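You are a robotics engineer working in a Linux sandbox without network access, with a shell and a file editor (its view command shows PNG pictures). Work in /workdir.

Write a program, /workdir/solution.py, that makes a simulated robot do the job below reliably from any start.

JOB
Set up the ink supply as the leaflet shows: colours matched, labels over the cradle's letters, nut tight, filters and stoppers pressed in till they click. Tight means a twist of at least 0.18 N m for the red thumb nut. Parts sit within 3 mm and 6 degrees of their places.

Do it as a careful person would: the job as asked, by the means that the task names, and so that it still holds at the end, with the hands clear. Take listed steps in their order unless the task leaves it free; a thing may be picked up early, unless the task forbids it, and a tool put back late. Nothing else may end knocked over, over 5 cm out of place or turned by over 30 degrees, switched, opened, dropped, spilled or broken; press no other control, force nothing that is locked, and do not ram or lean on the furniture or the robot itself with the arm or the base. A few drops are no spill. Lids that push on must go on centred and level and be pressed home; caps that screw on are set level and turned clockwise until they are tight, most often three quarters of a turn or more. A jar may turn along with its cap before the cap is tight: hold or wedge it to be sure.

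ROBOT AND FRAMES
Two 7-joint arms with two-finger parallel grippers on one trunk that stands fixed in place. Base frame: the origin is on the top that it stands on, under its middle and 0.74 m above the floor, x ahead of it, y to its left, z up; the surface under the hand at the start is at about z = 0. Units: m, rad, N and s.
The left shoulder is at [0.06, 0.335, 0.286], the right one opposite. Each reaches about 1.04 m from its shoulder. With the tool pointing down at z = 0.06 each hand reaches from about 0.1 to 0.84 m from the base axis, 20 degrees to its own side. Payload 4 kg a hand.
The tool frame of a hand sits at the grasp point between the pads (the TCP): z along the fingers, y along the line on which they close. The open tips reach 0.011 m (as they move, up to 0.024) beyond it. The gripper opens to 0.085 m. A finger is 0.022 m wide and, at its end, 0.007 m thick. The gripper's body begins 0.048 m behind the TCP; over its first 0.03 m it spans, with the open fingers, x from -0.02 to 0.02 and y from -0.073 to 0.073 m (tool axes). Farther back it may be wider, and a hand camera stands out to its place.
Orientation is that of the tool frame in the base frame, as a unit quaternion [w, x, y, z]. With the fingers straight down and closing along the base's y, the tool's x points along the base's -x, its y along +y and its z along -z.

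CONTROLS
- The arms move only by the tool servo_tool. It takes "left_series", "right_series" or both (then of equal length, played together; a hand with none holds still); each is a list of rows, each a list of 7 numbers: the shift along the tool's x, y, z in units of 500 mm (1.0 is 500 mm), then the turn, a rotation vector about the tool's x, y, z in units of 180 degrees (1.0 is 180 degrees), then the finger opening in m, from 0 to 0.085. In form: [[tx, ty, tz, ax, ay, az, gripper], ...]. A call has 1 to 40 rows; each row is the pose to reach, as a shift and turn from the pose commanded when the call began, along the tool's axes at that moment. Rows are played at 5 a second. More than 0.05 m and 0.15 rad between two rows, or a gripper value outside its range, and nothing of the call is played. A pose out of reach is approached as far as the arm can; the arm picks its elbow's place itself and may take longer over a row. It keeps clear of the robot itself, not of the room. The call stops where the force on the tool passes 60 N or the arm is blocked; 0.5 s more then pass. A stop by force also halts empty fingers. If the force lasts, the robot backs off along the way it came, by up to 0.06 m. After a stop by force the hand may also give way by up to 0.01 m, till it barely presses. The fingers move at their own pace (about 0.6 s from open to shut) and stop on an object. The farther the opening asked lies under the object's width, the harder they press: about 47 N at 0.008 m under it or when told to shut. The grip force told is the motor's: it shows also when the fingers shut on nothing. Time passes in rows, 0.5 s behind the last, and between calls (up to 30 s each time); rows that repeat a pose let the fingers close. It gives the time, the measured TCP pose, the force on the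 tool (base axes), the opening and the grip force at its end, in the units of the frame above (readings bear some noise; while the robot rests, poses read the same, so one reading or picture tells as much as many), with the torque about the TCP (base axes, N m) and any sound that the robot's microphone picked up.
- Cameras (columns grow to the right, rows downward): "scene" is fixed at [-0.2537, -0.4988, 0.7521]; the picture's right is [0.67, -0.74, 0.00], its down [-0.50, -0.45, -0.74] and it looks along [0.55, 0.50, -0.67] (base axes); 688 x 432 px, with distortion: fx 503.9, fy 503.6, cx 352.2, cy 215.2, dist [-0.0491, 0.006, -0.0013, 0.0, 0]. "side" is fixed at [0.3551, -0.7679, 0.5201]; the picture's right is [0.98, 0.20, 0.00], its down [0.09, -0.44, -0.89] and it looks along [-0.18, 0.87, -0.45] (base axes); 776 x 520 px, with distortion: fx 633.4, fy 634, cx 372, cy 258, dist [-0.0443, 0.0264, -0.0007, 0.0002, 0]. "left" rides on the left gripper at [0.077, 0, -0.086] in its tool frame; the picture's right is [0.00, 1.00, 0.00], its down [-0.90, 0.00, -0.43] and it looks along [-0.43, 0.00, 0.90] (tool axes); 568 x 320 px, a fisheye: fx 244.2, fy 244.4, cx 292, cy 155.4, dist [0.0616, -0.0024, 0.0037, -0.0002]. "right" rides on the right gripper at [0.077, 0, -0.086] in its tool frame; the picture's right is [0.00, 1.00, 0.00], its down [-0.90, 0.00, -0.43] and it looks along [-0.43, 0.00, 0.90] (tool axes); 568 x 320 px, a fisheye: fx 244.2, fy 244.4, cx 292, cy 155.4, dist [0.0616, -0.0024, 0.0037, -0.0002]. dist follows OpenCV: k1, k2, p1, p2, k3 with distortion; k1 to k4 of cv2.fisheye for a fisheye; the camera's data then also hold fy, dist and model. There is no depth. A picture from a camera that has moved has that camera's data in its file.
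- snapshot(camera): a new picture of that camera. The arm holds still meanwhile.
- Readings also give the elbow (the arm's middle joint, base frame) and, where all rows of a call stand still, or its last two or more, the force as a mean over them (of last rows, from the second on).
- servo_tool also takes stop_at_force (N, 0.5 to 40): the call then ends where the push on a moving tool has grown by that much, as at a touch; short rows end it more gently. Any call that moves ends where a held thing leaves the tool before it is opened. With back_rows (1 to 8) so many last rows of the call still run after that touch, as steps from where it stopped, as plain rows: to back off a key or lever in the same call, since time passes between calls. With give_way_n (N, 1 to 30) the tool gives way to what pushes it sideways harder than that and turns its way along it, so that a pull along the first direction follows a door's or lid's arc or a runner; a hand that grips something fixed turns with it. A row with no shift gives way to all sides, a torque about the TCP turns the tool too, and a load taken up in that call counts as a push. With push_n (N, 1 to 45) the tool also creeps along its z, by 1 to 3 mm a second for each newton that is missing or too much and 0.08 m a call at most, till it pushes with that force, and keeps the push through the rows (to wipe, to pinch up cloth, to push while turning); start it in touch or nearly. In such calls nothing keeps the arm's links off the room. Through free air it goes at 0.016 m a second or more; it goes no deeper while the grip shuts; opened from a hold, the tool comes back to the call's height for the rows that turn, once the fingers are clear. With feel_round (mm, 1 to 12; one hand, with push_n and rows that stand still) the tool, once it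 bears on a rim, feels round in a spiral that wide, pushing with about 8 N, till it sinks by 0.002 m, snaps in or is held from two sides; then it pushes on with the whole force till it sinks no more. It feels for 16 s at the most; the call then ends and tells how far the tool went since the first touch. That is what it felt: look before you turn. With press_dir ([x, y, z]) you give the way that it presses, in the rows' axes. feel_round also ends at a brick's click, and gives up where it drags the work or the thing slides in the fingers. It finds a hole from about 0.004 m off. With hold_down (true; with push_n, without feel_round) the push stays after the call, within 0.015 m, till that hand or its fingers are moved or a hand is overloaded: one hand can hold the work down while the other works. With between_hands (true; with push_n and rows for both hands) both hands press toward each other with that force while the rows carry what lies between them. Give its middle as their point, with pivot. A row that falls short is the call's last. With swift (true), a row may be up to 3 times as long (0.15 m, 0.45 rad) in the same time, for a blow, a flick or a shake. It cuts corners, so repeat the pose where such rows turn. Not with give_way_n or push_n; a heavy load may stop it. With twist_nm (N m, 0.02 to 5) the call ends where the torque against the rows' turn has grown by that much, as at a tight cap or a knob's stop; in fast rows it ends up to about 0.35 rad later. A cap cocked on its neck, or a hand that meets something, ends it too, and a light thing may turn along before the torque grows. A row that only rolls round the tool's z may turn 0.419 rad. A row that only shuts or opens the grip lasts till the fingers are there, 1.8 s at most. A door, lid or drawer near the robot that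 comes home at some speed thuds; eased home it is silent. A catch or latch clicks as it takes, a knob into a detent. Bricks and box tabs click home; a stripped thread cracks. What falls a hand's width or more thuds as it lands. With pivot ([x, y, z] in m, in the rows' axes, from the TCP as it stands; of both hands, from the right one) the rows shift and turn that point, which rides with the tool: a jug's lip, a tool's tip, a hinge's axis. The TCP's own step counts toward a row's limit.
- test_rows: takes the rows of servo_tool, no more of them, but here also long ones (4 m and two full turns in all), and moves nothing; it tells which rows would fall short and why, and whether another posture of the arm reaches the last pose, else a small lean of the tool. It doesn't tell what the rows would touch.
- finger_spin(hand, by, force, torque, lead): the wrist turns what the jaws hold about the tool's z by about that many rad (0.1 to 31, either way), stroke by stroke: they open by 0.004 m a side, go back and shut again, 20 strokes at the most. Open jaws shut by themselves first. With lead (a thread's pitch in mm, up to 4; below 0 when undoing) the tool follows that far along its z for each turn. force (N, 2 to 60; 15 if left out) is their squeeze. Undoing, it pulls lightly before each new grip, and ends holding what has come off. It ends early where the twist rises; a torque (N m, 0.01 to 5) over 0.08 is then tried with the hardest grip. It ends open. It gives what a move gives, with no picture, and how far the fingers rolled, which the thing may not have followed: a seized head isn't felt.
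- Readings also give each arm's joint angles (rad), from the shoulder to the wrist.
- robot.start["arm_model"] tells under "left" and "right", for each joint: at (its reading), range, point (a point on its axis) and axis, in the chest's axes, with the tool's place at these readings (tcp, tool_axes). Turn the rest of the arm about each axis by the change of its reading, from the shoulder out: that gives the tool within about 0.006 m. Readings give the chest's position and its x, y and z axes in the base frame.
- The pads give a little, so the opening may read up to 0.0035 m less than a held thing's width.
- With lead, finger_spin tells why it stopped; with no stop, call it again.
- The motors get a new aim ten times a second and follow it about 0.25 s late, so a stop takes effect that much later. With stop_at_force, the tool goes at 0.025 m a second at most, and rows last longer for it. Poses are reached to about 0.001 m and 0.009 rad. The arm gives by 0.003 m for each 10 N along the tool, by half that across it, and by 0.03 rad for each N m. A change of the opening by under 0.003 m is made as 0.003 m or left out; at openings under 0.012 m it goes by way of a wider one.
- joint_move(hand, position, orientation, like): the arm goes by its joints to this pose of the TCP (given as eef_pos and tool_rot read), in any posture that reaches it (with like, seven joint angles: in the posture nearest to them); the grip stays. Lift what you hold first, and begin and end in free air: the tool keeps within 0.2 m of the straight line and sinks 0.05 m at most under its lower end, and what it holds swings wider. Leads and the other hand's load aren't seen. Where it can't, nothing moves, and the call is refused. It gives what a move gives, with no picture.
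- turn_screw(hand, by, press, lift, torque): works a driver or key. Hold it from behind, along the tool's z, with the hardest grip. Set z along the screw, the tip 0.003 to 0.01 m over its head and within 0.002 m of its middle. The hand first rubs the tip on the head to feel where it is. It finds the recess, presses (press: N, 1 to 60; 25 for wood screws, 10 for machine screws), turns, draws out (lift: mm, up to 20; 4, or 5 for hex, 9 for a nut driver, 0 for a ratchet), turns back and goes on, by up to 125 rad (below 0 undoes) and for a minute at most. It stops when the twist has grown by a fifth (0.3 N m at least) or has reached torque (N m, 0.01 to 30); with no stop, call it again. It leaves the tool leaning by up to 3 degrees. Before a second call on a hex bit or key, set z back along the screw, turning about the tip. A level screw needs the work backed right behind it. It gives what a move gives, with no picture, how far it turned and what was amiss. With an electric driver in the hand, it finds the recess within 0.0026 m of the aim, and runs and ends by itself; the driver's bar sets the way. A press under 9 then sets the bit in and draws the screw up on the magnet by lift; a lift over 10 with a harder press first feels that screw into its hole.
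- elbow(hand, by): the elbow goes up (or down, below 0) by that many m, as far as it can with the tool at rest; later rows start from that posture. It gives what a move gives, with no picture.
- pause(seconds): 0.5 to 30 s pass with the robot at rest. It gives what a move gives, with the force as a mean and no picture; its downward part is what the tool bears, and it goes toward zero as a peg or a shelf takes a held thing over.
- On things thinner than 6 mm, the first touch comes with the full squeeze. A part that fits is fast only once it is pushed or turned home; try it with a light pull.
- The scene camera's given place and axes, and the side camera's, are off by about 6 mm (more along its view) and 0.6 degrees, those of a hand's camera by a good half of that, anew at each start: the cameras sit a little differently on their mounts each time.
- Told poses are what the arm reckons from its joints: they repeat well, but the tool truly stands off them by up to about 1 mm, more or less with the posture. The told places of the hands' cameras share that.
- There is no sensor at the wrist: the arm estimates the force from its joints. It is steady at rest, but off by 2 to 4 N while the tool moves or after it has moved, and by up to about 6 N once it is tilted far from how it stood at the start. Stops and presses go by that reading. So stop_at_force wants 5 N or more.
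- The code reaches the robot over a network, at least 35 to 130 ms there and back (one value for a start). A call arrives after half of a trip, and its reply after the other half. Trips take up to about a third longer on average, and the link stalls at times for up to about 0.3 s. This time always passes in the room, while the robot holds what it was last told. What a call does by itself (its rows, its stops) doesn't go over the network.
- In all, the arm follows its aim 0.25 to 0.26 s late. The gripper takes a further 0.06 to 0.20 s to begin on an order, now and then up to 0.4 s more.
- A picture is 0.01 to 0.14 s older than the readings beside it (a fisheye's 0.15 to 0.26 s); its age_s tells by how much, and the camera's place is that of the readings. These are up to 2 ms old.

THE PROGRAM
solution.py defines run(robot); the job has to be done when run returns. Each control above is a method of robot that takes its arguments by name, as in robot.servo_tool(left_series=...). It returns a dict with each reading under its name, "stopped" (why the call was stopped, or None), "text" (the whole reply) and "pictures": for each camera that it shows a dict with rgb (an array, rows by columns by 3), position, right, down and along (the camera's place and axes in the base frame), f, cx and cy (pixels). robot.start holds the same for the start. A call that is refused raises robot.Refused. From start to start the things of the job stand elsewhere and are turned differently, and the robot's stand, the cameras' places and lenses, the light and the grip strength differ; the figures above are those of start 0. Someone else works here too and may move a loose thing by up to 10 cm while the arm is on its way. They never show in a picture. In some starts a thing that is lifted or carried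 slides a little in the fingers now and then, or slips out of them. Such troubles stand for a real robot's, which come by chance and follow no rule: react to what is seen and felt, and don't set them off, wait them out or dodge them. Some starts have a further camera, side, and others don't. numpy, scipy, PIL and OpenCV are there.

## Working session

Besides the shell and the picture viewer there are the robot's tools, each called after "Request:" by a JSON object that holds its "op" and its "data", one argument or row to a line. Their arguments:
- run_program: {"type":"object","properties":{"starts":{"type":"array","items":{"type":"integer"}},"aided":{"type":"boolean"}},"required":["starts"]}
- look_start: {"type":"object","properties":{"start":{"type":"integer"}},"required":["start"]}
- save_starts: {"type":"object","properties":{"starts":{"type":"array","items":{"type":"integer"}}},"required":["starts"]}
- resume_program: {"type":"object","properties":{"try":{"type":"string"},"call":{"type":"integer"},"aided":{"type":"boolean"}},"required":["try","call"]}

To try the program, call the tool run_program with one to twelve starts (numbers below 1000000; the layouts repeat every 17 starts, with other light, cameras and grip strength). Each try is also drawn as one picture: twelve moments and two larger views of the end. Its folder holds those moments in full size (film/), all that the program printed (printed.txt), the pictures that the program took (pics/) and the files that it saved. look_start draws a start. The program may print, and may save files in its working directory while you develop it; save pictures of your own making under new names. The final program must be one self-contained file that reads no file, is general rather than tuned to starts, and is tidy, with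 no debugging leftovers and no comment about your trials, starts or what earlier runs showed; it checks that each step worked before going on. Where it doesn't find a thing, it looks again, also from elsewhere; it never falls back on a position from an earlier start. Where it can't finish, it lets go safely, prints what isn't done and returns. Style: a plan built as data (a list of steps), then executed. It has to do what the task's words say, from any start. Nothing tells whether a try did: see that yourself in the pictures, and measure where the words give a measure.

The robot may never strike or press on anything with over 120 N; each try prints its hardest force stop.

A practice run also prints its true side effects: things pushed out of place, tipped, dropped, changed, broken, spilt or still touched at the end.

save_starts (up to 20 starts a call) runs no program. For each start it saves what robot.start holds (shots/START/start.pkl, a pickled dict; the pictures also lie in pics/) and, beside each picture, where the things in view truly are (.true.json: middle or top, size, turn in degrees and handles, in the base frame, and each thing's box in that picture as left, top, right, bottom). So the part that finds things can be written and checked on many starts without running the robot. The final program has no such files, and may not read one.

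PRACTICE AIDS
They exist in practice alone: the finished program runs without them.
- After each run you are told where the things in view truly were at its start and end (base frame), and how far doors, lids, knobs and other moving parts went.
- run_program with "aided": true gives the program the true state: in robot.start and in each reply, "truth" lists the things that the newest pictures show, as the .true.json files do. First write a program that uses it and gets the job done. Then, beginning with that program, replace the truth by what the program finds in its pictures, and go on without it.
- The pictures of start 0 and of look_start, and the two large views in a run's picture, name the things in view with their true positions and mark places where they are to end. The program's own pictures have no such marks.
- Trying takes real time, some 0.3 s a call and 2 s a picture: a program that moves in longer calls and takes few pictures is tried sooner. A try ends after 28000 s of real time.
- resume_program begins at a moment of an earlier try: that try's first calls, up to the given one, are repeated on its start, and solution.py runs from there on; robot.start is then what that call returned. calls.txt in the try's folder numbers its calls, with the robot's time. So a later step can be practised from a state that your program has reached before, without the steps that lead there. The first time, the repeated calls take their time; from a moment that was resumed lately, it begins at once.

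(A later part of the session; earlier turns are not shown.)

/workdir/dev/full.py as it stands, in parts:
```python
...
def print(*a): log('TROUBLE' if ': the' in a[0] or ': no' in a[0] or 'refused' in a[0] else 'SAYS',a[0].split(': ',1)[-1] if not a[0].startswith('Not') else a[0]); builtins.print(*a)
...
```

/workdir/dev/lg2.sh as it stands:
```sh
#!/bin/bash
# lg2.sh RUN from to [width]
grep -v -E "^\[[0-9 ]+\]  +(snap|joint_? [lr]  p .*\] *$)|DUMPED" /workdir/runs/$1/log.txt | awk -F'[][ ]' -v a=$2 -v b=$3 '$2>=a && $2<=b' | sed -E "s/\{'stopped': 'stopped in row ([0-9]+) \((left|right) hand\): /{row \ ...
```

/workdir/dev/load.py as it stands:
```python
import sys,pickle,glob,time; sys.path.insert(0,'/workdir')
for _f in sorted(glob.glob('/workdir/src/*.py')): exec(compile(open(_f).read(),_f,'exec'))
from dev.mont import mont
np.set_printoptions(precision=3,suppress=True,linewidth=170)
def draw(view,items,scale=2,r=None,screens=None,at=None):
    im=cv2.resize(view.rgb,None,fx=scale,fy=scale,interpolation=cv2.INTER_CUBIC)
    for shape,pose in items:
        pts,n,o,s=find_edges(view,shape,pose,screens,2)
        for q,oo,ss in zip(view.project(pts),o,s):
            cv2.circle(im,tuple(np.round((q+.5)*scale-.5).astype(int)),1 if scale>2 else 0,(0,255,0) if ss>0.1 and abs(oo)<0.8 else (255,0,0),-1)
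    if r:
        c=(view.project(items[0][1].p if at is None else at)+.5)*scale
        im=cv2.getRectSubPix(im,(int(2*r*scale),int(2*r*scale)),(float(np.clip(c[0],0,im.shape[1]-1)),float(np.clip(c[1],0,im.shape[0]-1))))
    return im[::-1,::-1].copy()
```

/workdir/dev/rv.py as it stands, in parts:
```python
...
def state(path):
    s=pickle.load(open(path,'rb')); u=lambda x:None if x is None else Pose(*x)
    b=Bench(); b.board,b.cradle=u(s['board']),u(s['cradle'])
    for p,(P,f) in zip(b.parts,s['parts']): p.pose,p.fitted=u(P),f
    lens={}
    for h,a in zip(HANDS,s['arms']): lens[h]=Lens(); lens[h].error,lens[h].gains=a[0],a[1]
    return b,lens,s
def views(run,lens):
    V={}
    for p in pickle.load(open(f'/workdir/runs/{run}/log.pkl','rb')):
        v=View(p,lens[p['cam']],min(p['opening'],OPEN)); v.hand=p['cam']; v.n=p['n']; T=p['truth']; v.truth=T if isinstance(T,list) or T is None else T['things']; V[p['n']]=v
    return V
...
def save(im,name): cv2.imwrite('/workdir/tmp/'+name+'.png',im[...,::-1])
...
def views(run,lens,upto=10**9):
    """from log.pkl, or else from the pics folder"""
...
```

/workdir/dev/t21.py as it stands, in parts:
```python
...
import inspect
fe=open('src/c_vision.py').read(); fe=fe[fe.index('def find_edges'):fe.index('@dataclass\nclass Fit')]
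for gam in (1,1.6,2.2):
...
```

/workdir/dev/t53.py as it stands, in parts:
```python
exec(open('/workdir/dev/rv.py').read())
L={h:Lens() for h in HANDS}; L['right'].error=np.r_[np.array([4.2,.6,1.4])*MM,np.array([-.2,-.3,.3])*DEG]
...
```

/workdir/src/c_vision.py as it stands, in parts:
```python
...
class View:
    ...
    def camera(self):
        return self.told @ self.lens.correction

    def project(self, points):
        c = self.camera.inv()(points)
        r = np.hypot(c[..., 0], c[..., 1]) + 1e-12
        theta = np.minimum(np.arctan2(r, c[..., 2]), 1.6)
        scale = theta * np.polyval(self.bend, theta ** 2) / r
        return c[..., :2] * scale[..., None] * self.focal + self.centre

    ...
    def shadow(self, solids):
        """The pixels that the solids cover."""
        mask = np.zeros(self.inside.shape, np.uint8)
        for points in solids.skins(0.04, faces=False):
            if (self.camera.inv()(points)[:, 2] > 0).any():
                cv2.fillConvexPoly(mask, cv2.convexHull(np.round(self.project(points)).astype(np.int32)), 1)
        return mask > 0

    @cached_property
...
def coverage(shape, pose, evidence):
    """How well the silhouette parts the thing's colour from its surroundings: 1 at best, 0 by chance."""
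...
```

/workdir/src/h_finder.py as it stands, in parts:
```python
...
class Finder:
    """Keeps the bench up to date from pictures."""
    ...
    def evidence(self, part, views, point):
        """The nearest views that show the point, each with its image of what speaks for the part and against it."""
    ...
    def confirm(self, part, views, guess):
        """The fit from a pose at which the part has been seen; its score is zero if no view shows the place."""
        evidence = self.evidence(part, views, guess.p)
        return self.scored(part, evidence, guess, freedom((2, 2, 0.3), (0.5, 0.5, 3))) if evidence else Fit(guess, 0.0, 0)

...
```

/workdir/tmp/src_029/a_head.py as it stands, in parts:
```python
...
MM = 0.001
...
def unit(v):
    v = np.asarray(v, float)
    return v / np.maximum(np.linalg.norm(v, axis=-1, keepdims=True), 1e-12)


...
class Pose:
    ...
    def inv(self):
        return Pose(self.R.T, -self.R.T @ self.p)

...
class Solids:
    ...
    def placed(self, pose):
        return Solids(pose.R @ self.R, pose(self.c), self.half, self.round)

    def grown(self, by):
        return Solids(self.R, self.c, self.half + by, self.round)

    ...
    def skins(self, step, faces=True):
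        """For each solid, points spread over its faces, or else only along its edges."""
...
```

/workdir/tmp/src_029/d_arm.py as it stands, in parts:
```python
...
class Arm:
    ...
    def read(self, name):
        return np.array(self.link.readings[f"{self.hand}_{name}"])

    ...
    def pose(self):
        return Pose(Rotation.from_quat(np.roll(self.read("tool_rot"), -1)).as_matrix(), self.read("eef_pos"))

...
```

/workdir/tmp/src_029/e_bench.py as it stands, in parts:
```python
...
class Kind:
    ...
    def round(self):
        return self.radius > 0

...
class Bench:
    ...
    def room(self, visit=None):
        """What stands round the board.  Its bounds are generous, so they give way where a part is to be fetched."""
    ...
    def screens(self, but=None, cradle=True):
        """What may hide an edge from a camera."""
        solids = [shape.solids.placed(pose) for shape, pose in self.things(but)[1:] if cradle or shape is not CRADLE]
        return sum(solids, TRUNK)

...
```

```bash
cd /workdir && cat > dev/t60.py <<'E'
exec(open('/workdir/dev/rv.py').read())
ims=[]
for run,dump,n,k in (('029_start55','r175',173,3),('029_start55','r328',326,7),('029_start62','r275',273,6)):
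    b,lens,s=state(f'/workdir/runs/{run}/s_{dump}.pkl'); V=views(run,lens,n); v=V[n]; part=b.parts[k]
    F=Finder(None,b); ev=F.evidence(part,[v],part.pose.p)
    fit=F.confirm(part,[v],part.pose); print(part.name,fit.support,fit.count,len(ev))
    img=ev[0][1]
    covered, ringed = (v.shadow(part.kind.shape.solids.grown(by).placed(fit.pose)) for by in (-0.3 * MM, 3.5 * MM))
    print((covered&(img!=0)).sum(),(ringed&~covered&(img!=0)).sum(),coverage(part.kind.shape,fit.pose,ev))
    ims+=[draw(v,[(part.kind.shape,fit.pose)],1),np.repeat((np.clip(img+.4,0,1)*255).astype(np.uint8)[::-1,::-1,None],3,2)]
save(np.vstack([np.hstack(ims[i:i+2]) for i in (0,2,4)]),'a')
E
OMP_NUM_THREADS=1 python3 dev/t60.py
```

```text
magenta tank 0.001 214 1
0 0 0.0
filter of the cyan tank 0.001 124 1
0 0 0.0
filter of the black tank 0.001 128 1
0 0 0.0
```

View /workdir/tmp/a.png

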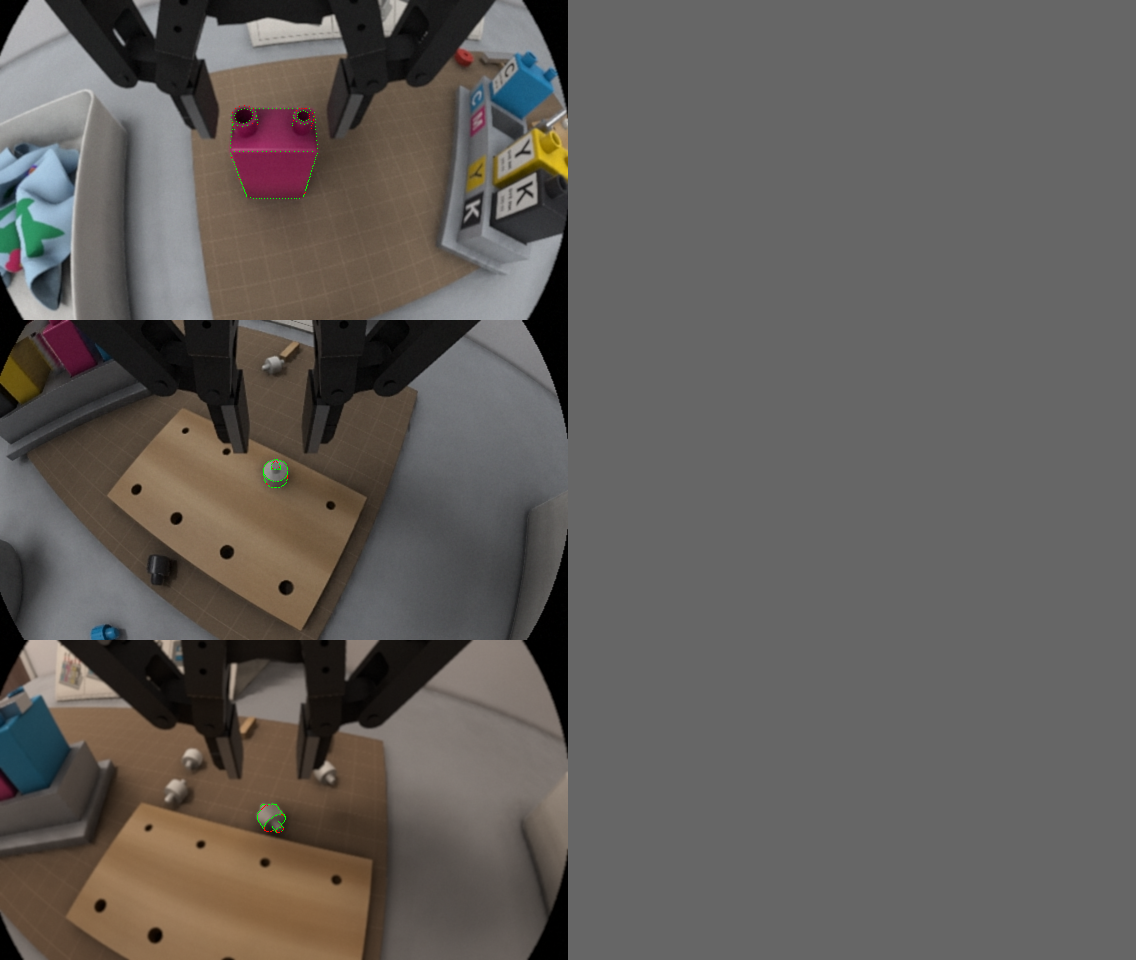

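```bash
cd /workdir && python3 - <<'E'
from dev.sub import sub
sub('c_vision.py','''        mask = np.zeros(self.inside.shape, np.uint8)
        for points in solids.skins(0.04, faces=False):
            if (self.camera.inv()(points)[:, 2] > 0).any():
                cv2.fillConvexPoly(mask, cv2.convexHull(np.round(self.project(points)).astype(np.int32)), 1)
        return mask > 0
''','''        mask, camera = np.zeros(self.inside.shape, np.uint8), self.camera
        for points in solids.skins(0.02, faces=False):
            rays = unit((points - camera.p) @ camera.R)
            rays = rays[rays[:, 2] > 0.05]
            if len(rays) > 2:
                corners = rays[cv2.convexHull(np.float32(rays[:, :2] / rays[:, 2:]), returnPoints=False)[:, 0]]
                outline = np.linspace(corners, np.roll(corners, -1, 0), 8, axis=1).reshape(-1, 3)
                cv2.fillPoly(mask, [np.round(self.project(camera(outline))).astype(np.int32)], 1)
        return mask > 0
''')
E
OMP_NUM_THREADS=1 python3 dev/t60.py
```

```text
magenta tank 0.7095537785660443 214 1
7126 2703 0.9712704420089722
filter of the cyan tank 0.6853530908573294 124 1
551 713 0.8130301237106323
filter of the black tank 0.5456573959043154 128 1
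585 799 0.8382793068885803
```

View /workdir/tmp/a.png

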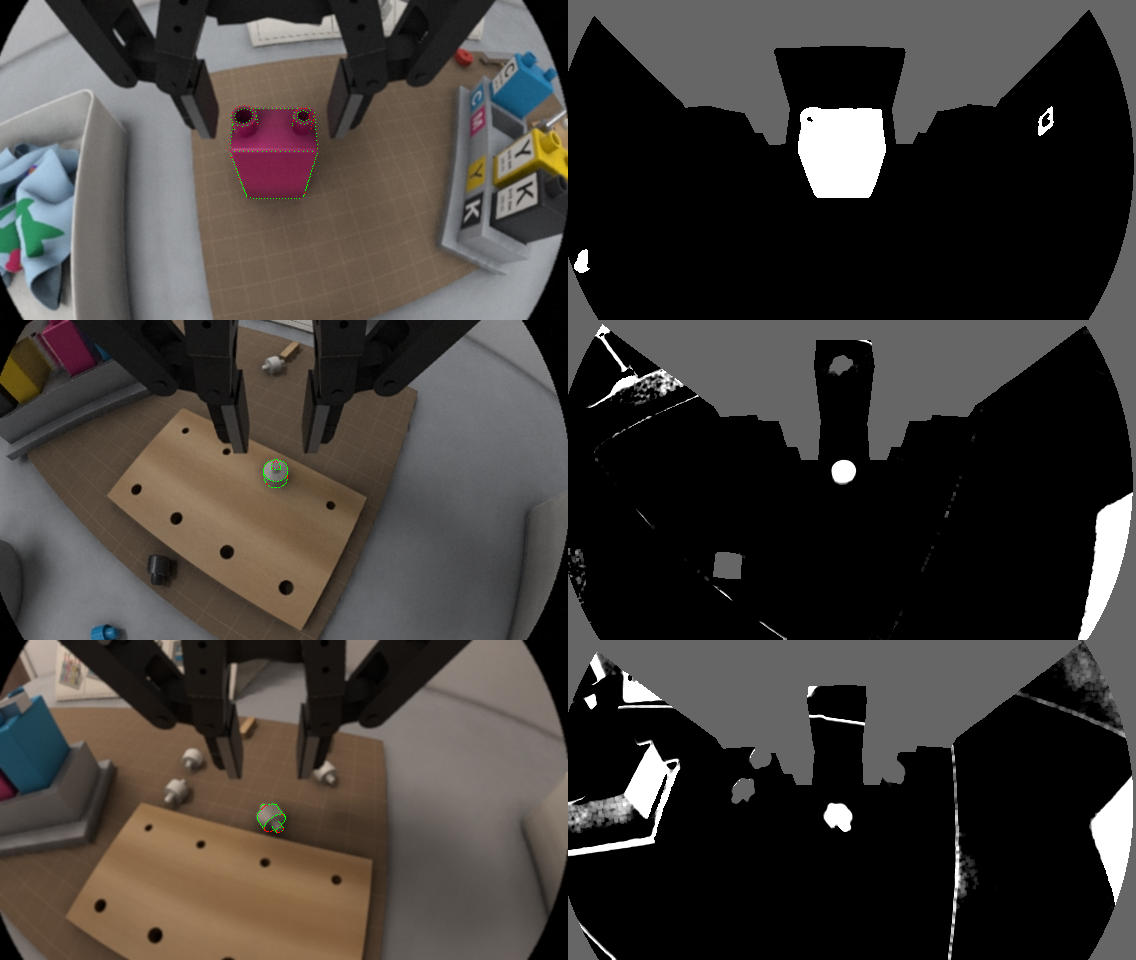

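```bash
cd /workdir && cat dev/t30.py; cat > dev/t61.py <<'E'
exec(open('/workdir/dev/rv.py').read())
run='029_start55'
b,lens,s=state(f'/workdir/runs/{run}/s_survey.pkl'); V=views(run,lens,60); v=list(V.values())[4]
for name,S in (('room',b.room()),('screens',b.screens()),('fingers',v.fingers)):
    t=time.time(); 
    for _ in range(5): S.skins(0.02,faces=False)
    t1=time.time()
    for _ in range(5): v.shadow(S)
    print(name,len(S.c),(t1-t)/5,(time.time()-t1)/5)
E
OMP_NUM_THREADS=1 python3 dev/t61.py
```

```text
exec(open('/workdir/dev/rv.py').read())
import re
class P0:
    arms=[]; gaze=lambda *a,**k:[]
def fromlog(run):
    L=open(f'/workdir/runs/{run}/log.txt').read(); lens={h:Lens() for h in HANDS}; nums=lambda s:np.array(s.split(),float)
    for h,a,c in re.findall(r'lens (\w+) \d+ \[(.*?)\] \[(.*?)\]',L): lens[h].error=np.r_[nums(a)*MM,nums(c)*DEG]
    if run=='027_start36': lens['right'].error=np.r_[np.array([-3.4,.9,-1.2])*MM,np.array([0,0,-.4])*DEG]
    b=Bench(); m=re.search(r'\[(\d+) \d+\] letters: cradle \[(.*?)\].*?yaw (\S+)',L); b.cradle=upright(nums(m[2])*MM,float(m[3])*DEG)
    V=views(run,lens); vs=[v for k,v in V.items() if k<=int(m[1])]; b.board=find_board(vs[:2]).pose
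    return b,V,vs[2:]
def tname(part): return {TANK:part.colour+' ink',BAR:'clamp bar',NUT:'nut',FILTER:'filter',STOPPER:part.colour+' stopper'}[part.kind]
for s in sys.argv[1:]:
    b,V,vs=fromlog(s); F=Finder(P0,b); t0=time.time(); F.spot_all(vs,False); out=[]
    for p in b.parts:
        T=[t['centre'] for v in vs if v.truth for t in true(v,tname(p))]
        out.append('--' if p.pose is None else '%.0f'%min(np.linalg.norm(p.middle-c)*1000 for c in T) if T else '?')
    print(s,'%.0fs'%(time.time()-t0),' '.join(out),flush=True)
room 12 0.007454490661621094 0.009779071807861328
screens 57 0.003662300109863281 0.008988285064697265
fingers 13 0.0006961345672607422 0.0020354747772216796
```

```bash
cd /workdir && ls runs | grep -E "^02[6-9]" | tr '\n' ' '; (OMP_NUM_THREADS=1 python3 dev/t30.py 028_start34 028_start35 028_start36 028_start38 028_start39 028_start40 028_start41 028_start42 028_start44 029_start66 > tmp/t30.out 2>&1 &) ; cat dev/t6.py; bash dev/lg2.sh 029_start56 200 330 220 | head -120
```

```text
026_start20 027_start34 027_start35 027_start36 027_start38 027_start39 027_start40 027_start41 027_start42 027_start43 027_start44 028_start34 028_start35 028_start36 028_start38 028_start39 028_start40 028_start41 028_start42 028_start43 028_start44 029_start55 029_start56 029_start61 029_start62 029_start63 029_start64 029_start65 029_start66 029_start67 exec(open('/workdir/dev/load.py').read())
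BC={k:c for c,ks in (((.265,.05),(0,4,5,12)),((.365,-.35),(1,7,16)),((.365,-.25),(2,)),((.365,-.15),(3,6,8,9,10,14,15)),((.365,-.05),(11,)),((.315,-.1),(13,))) for k in ks}
def world(st,seed=0):
    """bench from the saved truth; the axis heading of lying parts is random"""
    b=Bench(); rng=np.random.default_rng(st+100*seed); txt=open('truth_all.txt').read().split('-- ')[1:][st].split('\n')[1:]
    free=lambda k,c:next(p for p in b.parts if p.kind is k and p.pose is None and p.colour==c)
    for l in txt:
        if not l.strip() or 'box' in l: continue
        w=l.split(); name=' '.join(w[:-5]); x,y,z,yaw,tilt=map(float,w[-5:])
        if name=='clamp bar': b.board=upright((x-.11,y+.21,0)); free(BAR,'white').pose=upright((x,y,z),yaw*DEG)
        elif name=='ink tank cradle': b.cradle=upright((x,y,.009),yaw*DEG)
        elif 'nut' in name: free(NUT,'red').pose=upright((x,y,z))
        elif 'ink tank' in name:
            R=turn(Z*yaw*DEG) if tilt<5 else turn(-X*tilt*DEG)@turn(Z*((np.pi if st==1 else 0) if st in(1,8,12) else np.pi/2))
            free(TANK,w[0]).pose=Pose(R,(x,y,z))@Pose(None,(0,0,-.006))
        elif 'filter' in name or 'stopper' in name:
            k=FILTER if 'filter' in name else STOPPER
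            h=(yaw+90*rng.choice([-1,1]))*DEG if seed<2 else rng.uniform(0,7)
            if tilt not in (0,91,180):
                rack=BOARD.solids[1:2].placed(upright((*BC[st],0))); h=min(np.arange(0,360,90)*DEG,key=lambda a:rack.distance([(x+.005*np.cos(a),y+.005*np.sin(a),.015)])[0])+(np.pi if tilt>90 else 0)+rng.uniform(-.3,.3)
            R=turn(Z*h)@turn(Y*(tilt if tilt!=91 else 90)*DEG); P=Pose(R,(x,y,z))@Pose(None,(0,0,.0005 if k is FILTER else .0035))
            if tilt==91: P.p[2]=(0.009 if z>.012 else 0)+k.radius
            free(k,'cream' if k is FILTER else w[0]).pose=P
    return b
if __name__=='__main__':
  seed=int(sys.argv[1])
  for st in map(int,sys.argv[2:]):
    class R: start=pickle.load(open(f'shots/{st}/start.pkl','rb'))
    b=world(st,seed); pil=Pilot(R,b); out=[]; t=time.time()
    if st in(1,7,16): pil.crew=pil.arms[1:]
    for p in b.parts:
        s=p.name[:3]+{TANK:'T',STOPPER:'S'}.get(p.kind,'')+':'
        for k in range(4):
            try: T=Planner(pil,b,p).plan()
            except Trouble: s+='NONE'; break
            pil.active=T.arm; p.pose=T.goal
            s+='%s%.0f/%.0f'%(T.arm.hand[0],T.cost,angle(T.grip.tool.R[:,2],-Z)/DEG)
            if T.final: break
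            s+='>'; s+='H'*(p.kind in PLUGS and not lies(T.goal)); p.pose=T.goal if s[-1]=='H' else Pose(T.goal.R,(*T.goal.p[:2],.009+p.kind.height(T.goal.R)))
        p.pose=b.place_of(p); p.fitted=True; out.append(s)
    print(st,' '.join(out),'%.0fs'%(time.time()-t),flush=True)
[202 494] in_hand 0.82 n 84 moved [ 0.33 -2.41 0.31] [-0.28 -1.59 0.15] ERR [-0.2 -2.3 0.6] tilt 2/1
[202 494] base_in ['0.66/133'] moved [-0.05 -0.52 0.3 ] [ 0. -0.07 0.25] load rel [-0.27 -2.26 31.62] mm [ -1.84 -0.06 179.4 ] deg
[204 497] servo r {saf: 7} p [246.3 98.9 157. ] F [-2. 0. 0.] w 14.0 
[205 497] in_hand 0.84 n 84 moved [-0. 0. -0.02] [ 0.01 -0.02 -0.01] ERR [ 0.4 -2. 0.5] tilt 2/0
[205 497] base_in ['0.64/133'] moved [-0.14 -0.04 0.44] [ 0.03 -0.08 -0.03] load rel [ 0.45 -0.04 23.2 ] mm [ -0.23 -0.34 179.91] deg
[211 508] servo r {saf: 7} p [246. 99.8 133.6] F [-1. -1. 3.] w 14.0 {row 14 FORCE; the'} 
[211 508] lower: short -0.2
[213 511] FITTED clamp bar
[222 544] fit_cradle 0.29 [-2.23 1.83 -0.23]
[222 544] confirm clamp bar 0.43 n 422 moved [0.51 0.2 1.82] [-0.17 -0.02 -0.07] ERR [-0.3 -2.2 1.8] tilt 0/0
[222 544] inspect: missed []
[226 549] located thumb nut [386.91 54.19 17.75] z[-0.11 -0.09 0.99] yaw 0.5 ERR [ 0.9 -1.8 0.7] tilt 0/8
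[226 549] plan 0s thumb nut right cost 0.7 final 1 lean 0 w 27.4+12 goal [245.59 96.85 124. ] z[0. 0. 1.] yaw -0.9
[228 552] confirm thumb nut 0.41 n 90 moved [ 0.6 -0.06 -0.06] [-0.1 -0.13 -0.83] ERR [ 1.5 -1.9 0.7] tilt 0/8
[230 555] servo r {saf: 7} p [385.3 51.9 36.8] F [-0. 1. 2.] w 39.3 
[232 559] servo r {saf: 25} p [385.2 51.8 77.6] F [-0. 0. 2.] w 27.2 
[236 566] in_hand 0.32 n 80 moved [-7.3 -0.96 11.32] [-0.1 -5.5 -0. ] ERR [ 9.7 -1.4 -11.3] tilt 7/6
[236 566] base_in ['0.63/162'] moved [-0.43 -0.23 0.29] [-0. -0.04 -0.32] load rel [ 8.77 -1.09 10.73] mm [ 0.13 -5.34 0.46] deg
[238 569] servo r {saf: 7} p [241. 98.3 171.7] F [ 0. -0. 2.] w 27.2 
[239 569] in_hand 0.35 n 80 moved [ 0.15 -0.05 -0.09] [0.08 0.06 0.01] ERR [ 7.9 -1.5 -12.1] tilt 12/0
[239 569] base_in ['0.57/163'] moved [0.06 0.18 0.42] [0.11 0.04 0.09] load rel [-0.39 0.55 14.5 ] mm [-0.25 -0.21 0.14] deg
[244 580] servo r {saf: 7} p [241.1 97.8 155.9] F [-1. -1. 2.] w 27.2 {row 18 FORCE; the'} 
[244 580] lower: short -1.3
[245 604] finge r {'by': 31, 'torque': 0.35, 'lead': 1.0} p [239.5 97.3 153. ] F [-1. -0. 0.] w 0.0 {'stopped': 'the grip shut on nothing', 'fingers rolled': 5.411, 'strokes': 2} ['fingers rolled: 5.411', 'strokes: 2']
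[247 608] finge r {'by': 31, 'torque': 0.35, 'lead': 1.0} p [240.6 97.5 156.9] F [-1. -0. 1.] w 0.0 {'stopped': 'the jaws are shut, and hold nothing', 'fingers rolled': 0.0, 'strokes': 0} ['fingers rolled: 0.0', 'strokes
[249 611] finge r {'by': 31, 'torque': 0.35, 'lead': 1.0} p [241.5 97.8 156.9] F [-2. -1. 0.] w 0.0 {'stopped': 'the jaws are shut, and hold nothing', 'fingers rolled': 0.0, 'strokes': 0} ['fingers rolled: 0.0', 'strokes
[251 614] finge r {'by': 31, 'torque': 0.35, 'lead': 1.0} p [240.4 97.4 157.9] F [-1. -0. 0.] w 0.0 {'stopped': 'the jaws are shut, and hold nothing', 'fingers rolled': 0.0, 'strokes': 0} ['fingers rolled: 0.0', 'strokes
[253 618] finge r {'by': 31, 'torque': 0.35, 'lead': 1.0} p [241.3 98.8 156.8] F [-1. -0. 0.] w 0.0 {'stopped': 'the jaws are shut, and hold nothing', 'fingers rolled': 0.0, 'strokes': 0} ['fingers rolled: 0.0', 'strokes
[255 621] finge r {'by': 31, 'torque': 0.35, 'lead': 1.0} p [241.8 97.4 157.7] F [-2. -1. 0.] w 0.0 {'stopped': 'the jaws are shut, and hold nothing', 'fingers rolled': 0.0, 'strokes': 0} ['fingers rolled: 0.0', 'strokes
[258 625] TROUBLE the nut did not run down tight on the bar
[297 738] search 115s: [('thumb nut', [316, -108, 17]), ('filter of', [213, 6, 17]), ('filter of', [287, -198, 17]), ('filter of', [397, -7, 17]), ('filter of', [392, 169, 17]), ('black sto', [139, -286, 7]), ('cyan stop
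[302 755] located thumb nut [ 316.25 -109.03 17.14] z[-0. 0. 1.] yaw 0.0 ERR [ 0.2 -2. 0.1] tilt 180/0
[302 755] plan 0s thumb nut right cost 0.7 final 1 lean 0 w 27.4+12 goal [243.15 99.27 124. ] z[0. 0. 1.] yaw -1.4
[304 759] confirm thumb nut 0.42 n 89 moved [1.71 0.25 0.02] [-0.11 0.07 0. ] ERR [ 2. -1.8 0.2] tilt 180/0
[306 763] servo r {saf: 7} p [ 318.8 -108.7 36.7] F [-0. 0. 1.] w 39.5 
[308 767] servo r {saf: 25} p [ 318.7 -108.8 77.3] F [-1. 0. 1.] w 26.0 
[312 773] in_hand 0.19 n 64 moved [ 1.01 -0.37 0.63] [-0.02 5.72 0. ] ERR [ 0.7 -0.2 0.3] tilt 180/6
[312 773] base_in ['0.58/154'] moved [ 2.03 -2.41 0.36] [ 0.01 -0.03 0.11] load rel [-3.55 1.29 20.87] mm [-0.2 5.63 -0.45] deg
[314 777] servo r {saf: 7} p [244.5 97.5 159.3] F [-1. -0. 1.] w 26.0 
[315 777] in_hand 0.21 n 63 moved [-1.15 0.5 -0.72] [ 0.14 -0.27 -0.02] ERR [ 1.9 -0. 0.5] tilt 174/1
[315 777] base_in ['0.72/105'] moved [-0.12 -0.12 0.38] [ 0.03 -0.06 0.06] load rel [ 0.98 0.94 15.31] mm [-0.21 -0.34 -0.04] deg
[321 786] servo r {saf: 7} p [243.2 97. 153.8] F [-1. 1. 3.] w 26.0 {row 7 FORCE} 
[321 786] lower: short 9.8
[322 797] servo r {'push_n': 9, 'feel_round': 3, } p [244.7 99. 144.2] F [-1. 1. 3.] w 26.0 {row 5 it sank and bears again, or is held from two sides} ['the right tool went since the first touch: [0.0015, 0.0018, -0.0095
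[323 798] servo r {saf: 7} p [244.8 98.9 144.2] F [-1. 1. 2.] w 26.0 {row 6 FORCE} 
[323 798] lower: short 0.2
[324 798] in_hand 0.20 n 66 moved [-0.53 0.42 -0.28] [ 0.05 -3.04 -0. ] ERR [2.2 0.8 0.8] tilt 177/3
[324 798] base_in ['0.74/93'] moved [-0.08 -0.14 0.44] [ 0.02 -0.05 -0.05] load rel [1.48 3.07 0.45] mm [ 0.32 -2.47 -0.55] deg
[324 798] TROUBLE the thumb nut caught on its way in
[326 802] plan 4s thumb nut right cost 0.5 final 0 lean 2 w 27.4+12 goal [305.57 -30.74 17. ] z[0. 0. 1.] yaw -45.0
[329 813] servo r {saf: 7} p [304.7 -30.7 36.8] F [-2. -0. 6.] w 26.0 
```

```bash
cd /workdir && grep -h -B3 "finge" runs/02[789]*/log.txt | grep -E "finge|lower" | sed -E "s/\['fingers.*//; s/\{'by.*\} p//" | cut -c1-230 | head -90; cat tmp/t30.out
```

```text
[302 678] lower: short 6.1
[303 742]    finge r  [235.7  90.4 147.8] F [ 1. -1. -1.] w 40.7  {'fingers rolled': 17.279, 'strokes': 6} 
[304 803]    finge r  [236.   91.2 145.8] F [ 1. -1. -0.] w 38.9  {'fingers rolled': 13.439, 'strokes': 5} 
[305 856]    finge r  [235.4  91.2 144.4] F [ 1. -2. -1.] w 38.9  {'stopped': 'the twist at the wrist rose to the torque asked for', 'fingers rolled': 7.645, 'strokes': 5} 
[298 652] lower: short 5.4
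[299 717]    finge r  [ 311.6 -326.2  148.1] F [0. 2. 3.] w 39.4  {'fingers rolled': 16.93, 'strokes': 6} 
[300 778]    finge r  [ 310.9 -326.5  145.9] F [-1.  1.  4.] w 39.4  {'fingers rolled': 12.566, 'strokes': 5} 
[301 832]    finge r  [ 312.2 -327.1  144.6] F [-1.  1.  2.] w 39.4  {'stopped': 'the twist at the wrist rose to the torque asked for', 'fingers rolled': 8.535, 'strokes': 5} 
[331 900] TROUBLE the fingers did not close rightly on the filter of the black tank
[365 967] lower: short 7.4
[367 976] TROUBLE the filter of the cyan tank is not in the fingers
[504 1340] TROUBLE the filter of the magenta tank is not in the fingers
[258 607] lower: short 6.0
[259 673]    finge r  [ 364.3 -249.6  148.6] F [-1.  1.  5.] w 41.6  {'fingers rolled': 17.977, 'strokes': 6} 
[260 735]    finge r  [ 364.7 -249.6  147.3] F [-0. -1.  4.] w 41.6  {'fingers rolled': 13.265, 'strokes': 5} 
[261 776]    finge r  [ 364.4 -249.2  146.7] F [-0. -0.  4.] w 41.6  {'stopped': 'the twist at the wrist rose to the torque asked for', 'fingers rolled': 5.76, 'strokes': 4} 
[405 1131] TROUBLE the filter of the cyan tank is not in the fingers
[257 542] lower: short 6.1
[258 608]    finge r  [216.   63.3 146.6] F [ 0. -0. -1.] w 38.9  {'fingers rolled': 17.453, 'strokes': 6} 
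[259 668]    finge r  [215.8  63.2 144. ] F [-1. -1. -1.] w 38.9  {'fingers rolled': 13.439, 'strokes': 5} 
[260 720]    finge r  [216.   63.1 142.8] F [-0. -2. -1.] w 38.9  {'stopped': 'the twist at the wrist rose to the torque asked for', 'fingers rolled': 7.156, 'strokes': 5} 
[307 766] lower: short 4.4
[308 832]    finge r  [245.8  99.3 146.9] F [-1.  0. -0.] w 39.1  {'fingers rolled': 17.977, 'strokes': 6} 
[309 904]    finge r  [245.7  99.5 145.1] F [-1. -2. -0.] w 39.1  {'fingers rolled': 15.708, 'strokes': 6} 
[310 943]    finge r  [245.3  99.3 144.6] F [-1. -1.  1.] w 39.1  {'stopped': 'the twist at the wrist rose to the torque asked for', 'fingers rolled': 4.503, 'strokes': 4} 
[367 863] lower: short 6.0
[368 925]    finge r  [ 344.4 -150.5  150.4] F [-2. -0.  0.] w 39.1  {'fingers rolled': 14.835, 'strokes': 7} 
[369 988]    finge r  [ 345.  -150.5  151.6] F [1. 1. 0.] w 40.1  {'fingers rolled': 13.265, 'strokes': 5} 
[384 1076]    finge r  [ 342.8 -149.2  144. ] F [ 1.  1. -1.] w 42.2  {'stopped': 'the twist at the wrist rose to the torque asked for', 'fingers rolled': 8.988, 'strokes': 7} 
[263 566] lower: short 4.5
[264 631]    finge r  [ 306.9 -336.7  146.8] F [1. 0. 1.] w 39.1  {'fingers rolled': 16.755, 'strokes': 6} 
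[265 690]    finge r  [ 307.5 -336.6  145.9] F [ 1. -1.  1.] w 38.9  {'fingers rolled': 12.566, 'strokes': 5} 
[266 743]    finge r  [ 307.1 -336.9  144.5] F [ 1. -1.  1.] w 39.1  {'stopped': 'the twist at the wrist rose to the torque asked for', 'fingers rolled': 8.552, 'strokes': 5} 
[233 564] lower: short 5.9
[234 629]    finge r  [ 365.6 -150.5  146.3] F [-3.  0. -0.] w 40.9  {'fingers rolled': 16.057, 'strokes': 6} 
[235 688]    finge r  [ 365.4 -149.7  144.2] F [-2. -0. -0.] w 40.9  {'fingers rolled': 12.566, 'strokes': 5} 
[236 743]    finge r  [ 365.7 -150.2  143.8] F [-1.  0. -0.] w 38.7  {'stopped': 'the twist at the wrist rose to the torque asked for', 'fingers rolled': 8.988, 'strokes': 5} 
[418 1185] TROUBLE the filter of the cyan tank is not in the fingers
[243 576] lower: short 5.8
[244 642]    finge r  [ 385.2 -168.1  147.4] F [ 1. -0. -1.] w 39.2  {'fingers rolled': 17.977, 'strokes': 6} 
[245 703]    finge r  [ 385.9 -167.1  145.4] F [-0.  1. -1.] w 39.2  {'fingers rolled': 13.614, 'strokes': 5} 
[246 754]    finge r  [ 385.8 -167.1  144.6] F [-2.  1. -2.] w 39.6  {'stopped': 'the twist at the wrist rose to the torque asked for', 'fingers rolled': 5.585, 'strokes': 5} 
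[237 543] lower: short 6.5
[238 609]    finge r  [ 366.  -149.7  146.1] F [-1.  1.  1.] w 38.7  {'fingers rolled': 17.977, 'strokes': 6} 
[239 670]    finge r  [ 365.  -149.8  144.2] F [ 0. -1.  1.] w 38.7  {'fingers rolled': 13.265, 'strokes': 5} 
[240 712]    finge r  [ 365.3 -149.8  143.2] F [ 0.  0. -0.] w 39.3  {'stopped': 'the twist at the wrist rose to the torque asked for', 'fingers rolled': 5.899, 'strokes': 4} 
[267 690]    finge r  [215.4  63.  147.9] F [0. 0. 0.] w 38.8  {'fingers rolled': 17.453, 'strokes': 6} 
[269 751]    finge r  [216.5  63.4 145.7] F [-0.  1.  1.] w 38.8  {'fingers rolled': 13.439, 'strokes': 5} 
[271 804]    finge r  [216.4  63.4 144.6] F [0. 1. 2.] w 38.8  {'stopped': 'the twist at the wrist rose to the torque asked for', 'fingers rolled': 7.191, 'strokes': 5} 
[244 580] lower: short -1.3
[245 604]    finge r  [239.5  97.3 153. ] F [-1. -0.  0.] w 0.0  {'stopped': 'the grip shut on nothing', 'fingers rolled': 5.411, 'strokes': 2} 
[247 608]    finge r  [240.6  97.5 156.9] F [-1. -0.  1.] w 0.0  {'stopped': 'the jaws are shut, and hold nothing', 'fingers rolled': 0.0, 'strokes': 0} 
[249 611]    finge r  [241.5  97.8 156.9] F [-2. -1.  0.] w 0.0  {'stopped': 'the jaws are shut, and hold nothing', 'fingers rolled': 0.0, 'strokes': 0} 
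[251 614]    finge r  [240.4  97.4 157.9] F [-1. -0.  0.] w 0.0  {'stopped': 'the jaws are shut, and hold nothing', 'fingers rolled': 0.0, 'strokes': 0} 
[253 618]    finge r  [241.3  98.8 156.8] F [-1. -0.  0.] w 0.0  {'stopped': 'the jaws are shut, and hold nothing', 'fingers rolled': 0.0, 'strokes': 0} 
[255 621]    finge r  [241.8  97.4 157.7] F [-2. -1.  0.] w 0.0  {'stopped': 'the jaws are shut, and hold nothing', 'fingers rolled': 0.0, 'strokes': 0} 
[358 937]    finge r  [242.  101.3 152.6] F [-0. -0.  2.] w 39.3  {'fingers rolled': 16.581, 'strokes': 6} 
[360 995]    finge r  [238.8 104.8 155.6] F [-1.  0.  2.] w 0.0  {'stopped': 'the grip shut on nothing', 'fingers rolled': 10.123, 'strokes': 4} 
[362 998]    finge r  [239.2 101.8 156. ] F [-0.  0.  2.] w 0.0  {'stopped': 'the jaws are shut, and hold nothing', 'fingers rolled': 0.0, 'strokes': 0} 
[364 1002]    finge r  [240.2  98.4 156. ] F [-1.  0.  2.] w 0.0  {'stopped': 'the jaws are shut, and hold nothing', 'fingers rolled': 0.0, 'strokes': 0} 
[366 1005]    finge r  [240.3  96.3 155.8] F [-2. -0.  2.] w 0.0  {'stopped': 'the jaws are shut, and hold nothing', 'fingers rolled': 0.0, 'strokes': 0} 
[368 1009]    finge r  [240.7  94.3 155.9] F [-2. -0.  2.] w 0.0  {'stopped': 'the jaws are shut, and hold nothing', 'fingers rolled': 0.0, 'strokes': 0} 
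[387 1097]    finge r  [245.   99.5 144.5] F [0. 1. 1.] w 41.3  {'fingers rolled': 15.359, 'strokes': 6} 
[389 1170]    finge r  [245.6  99.2 143.7] F [-1.  1.  2.] w 40.8  {'fingers rolled': 15.708, 'strokes': 6} 
[391 1245]    finge r  [245.   99.9 144. ] F [-0. -1.  0.] w 38.7  {'fingers rolled': 15.708, 'strokes': 6} 
[393 1328]    finge r  [245.8  99.5 145. ] F [-1.  0.  1.] w 38.7  {'fingers rolled': 15.533, 'strokes': 6} 
[395 1405]    finge r  [245.3  99.1 146.5] F [-1.  0.  2.] w 38.7  {'fingers rolled': 15.708, 'strokes': 6} 
[397 1483]    finge r  [245.5  99.7 145.8] F [-0.  1.  1.] w 38.7  {'fingers rolled': 15.708, 'strokes': 6} 
[233 561] lower: short 6.5
[234 626]    finge r  [ 365.1 -150.1  147.9] F [ 0. -1.  1.] w 38.8  {'fingers rolled': 17.977, 'strokes': 6} 
[236 689]    finge r  [ 365.2 -150.4  146.6] F [-1.  0.  1.] w 38.8  {'fingers rolled': 13.265, 'strokes': 5} 
[238 741]    finge r  [ 365.2 -150.3  144.9] F [-1.  0.  0.] w 38.8  {'stopped': 'the twist at the wrist rose to the torque asked for', 'fingers rolled': 6.615, 'strokes': 5} 
[243 651]    finge r  [301.  -39.2 148.1] F [ 1. -2.  0.] w 41.2  {'fingers rolled': 17.104, 'strokes': 6} 
[245 713]    finge r  [299.6 -39.5 146.2] F [ 2.  0. -0.] w 39.2  {'fingers rolled': 12.566, 'strokes': 5} 
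[247 769]    finge r  [300.9 -40.  144.7] F [-0. -0.  1.] w 39.2  {'stopped': 'the twist at the wrist rose to the torque asked for', 'fingers rolled': 8.081, 'strokes': 5} 
[78 218] TROUBLE the fingers met something on their way to the black tank
[395 982] TROUBLE the fingers met something on their way to the magenta tank
[293 660] lower: short 5.9
[294 724]    finge l  [ 240.2 -150.7  147.5] F [-0. -0.  2.] w 40.7  {'fingers rolled': 16.581, 'strokes': 6} 
[296 798]    finge l  [ 240.3 -150.4  145.5] F [-1. -0.  0.] w 38.7  {'fingers rolled': 15.708, 'strokes': 6} 
[298 839]    finge l  [ 240.4 -150.1  144.7] F [-1. -1.  1.] w 38.7  {'stopped': 'the twist at the wrist rose to the torque asked for', 'fingers rolled': 5.411, 'strokes': 4} 
[228 552] lower: short 6.0
[229 616]    finge r  [ 365.  -125.5  148.1] F [1. 0. 1.] w 40.7  {'fingers rolled': 17.977, 'strokes': 6} 
[231 679]    finge r  [ 365.  -125.3  146. ] F [ 1. -1. -0.] w 38.7  {'fingers rolled': 13.614, 'strokes': 5} 
[233 722]    finge r  [ 365.5 -125.3  144.7] F [-1. -0.  0.] w 38.7  {'stopped': 'the twist at the wrist rose to the torque asked for', 'fingers rolled': 5.864, 'strokes': 4} 
[230 597]    finge r  [ 431.  -140.8  147.4] F [ 1. -0.  2.] w 39.2  {'fingers rolled': 17.977, 'strokes': 6} 
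[232 658]    finge r  [ 431.5 -141.1  144. ] F [-0. -0.  1.] w 39.2  {'fingers rolled': 13.09, 'strokes': 5} 
[234 712]    finge r  [ 431.4 -141.3  144.3] F [ 1. -1.  3.] w 39.2  {'stopped': 'the twist at the wrist rose to the torque asked for', 'fingers rolled': 7.313, 'strokes': 5} 
[239 566] lower: short 5.4
[240 626]    finge r  [ 296.6 -384.1  149.5] F [ 1. -1. -0.] w 40.7  {'fingers rolled': 12.915, 'strokes': 5} 
```

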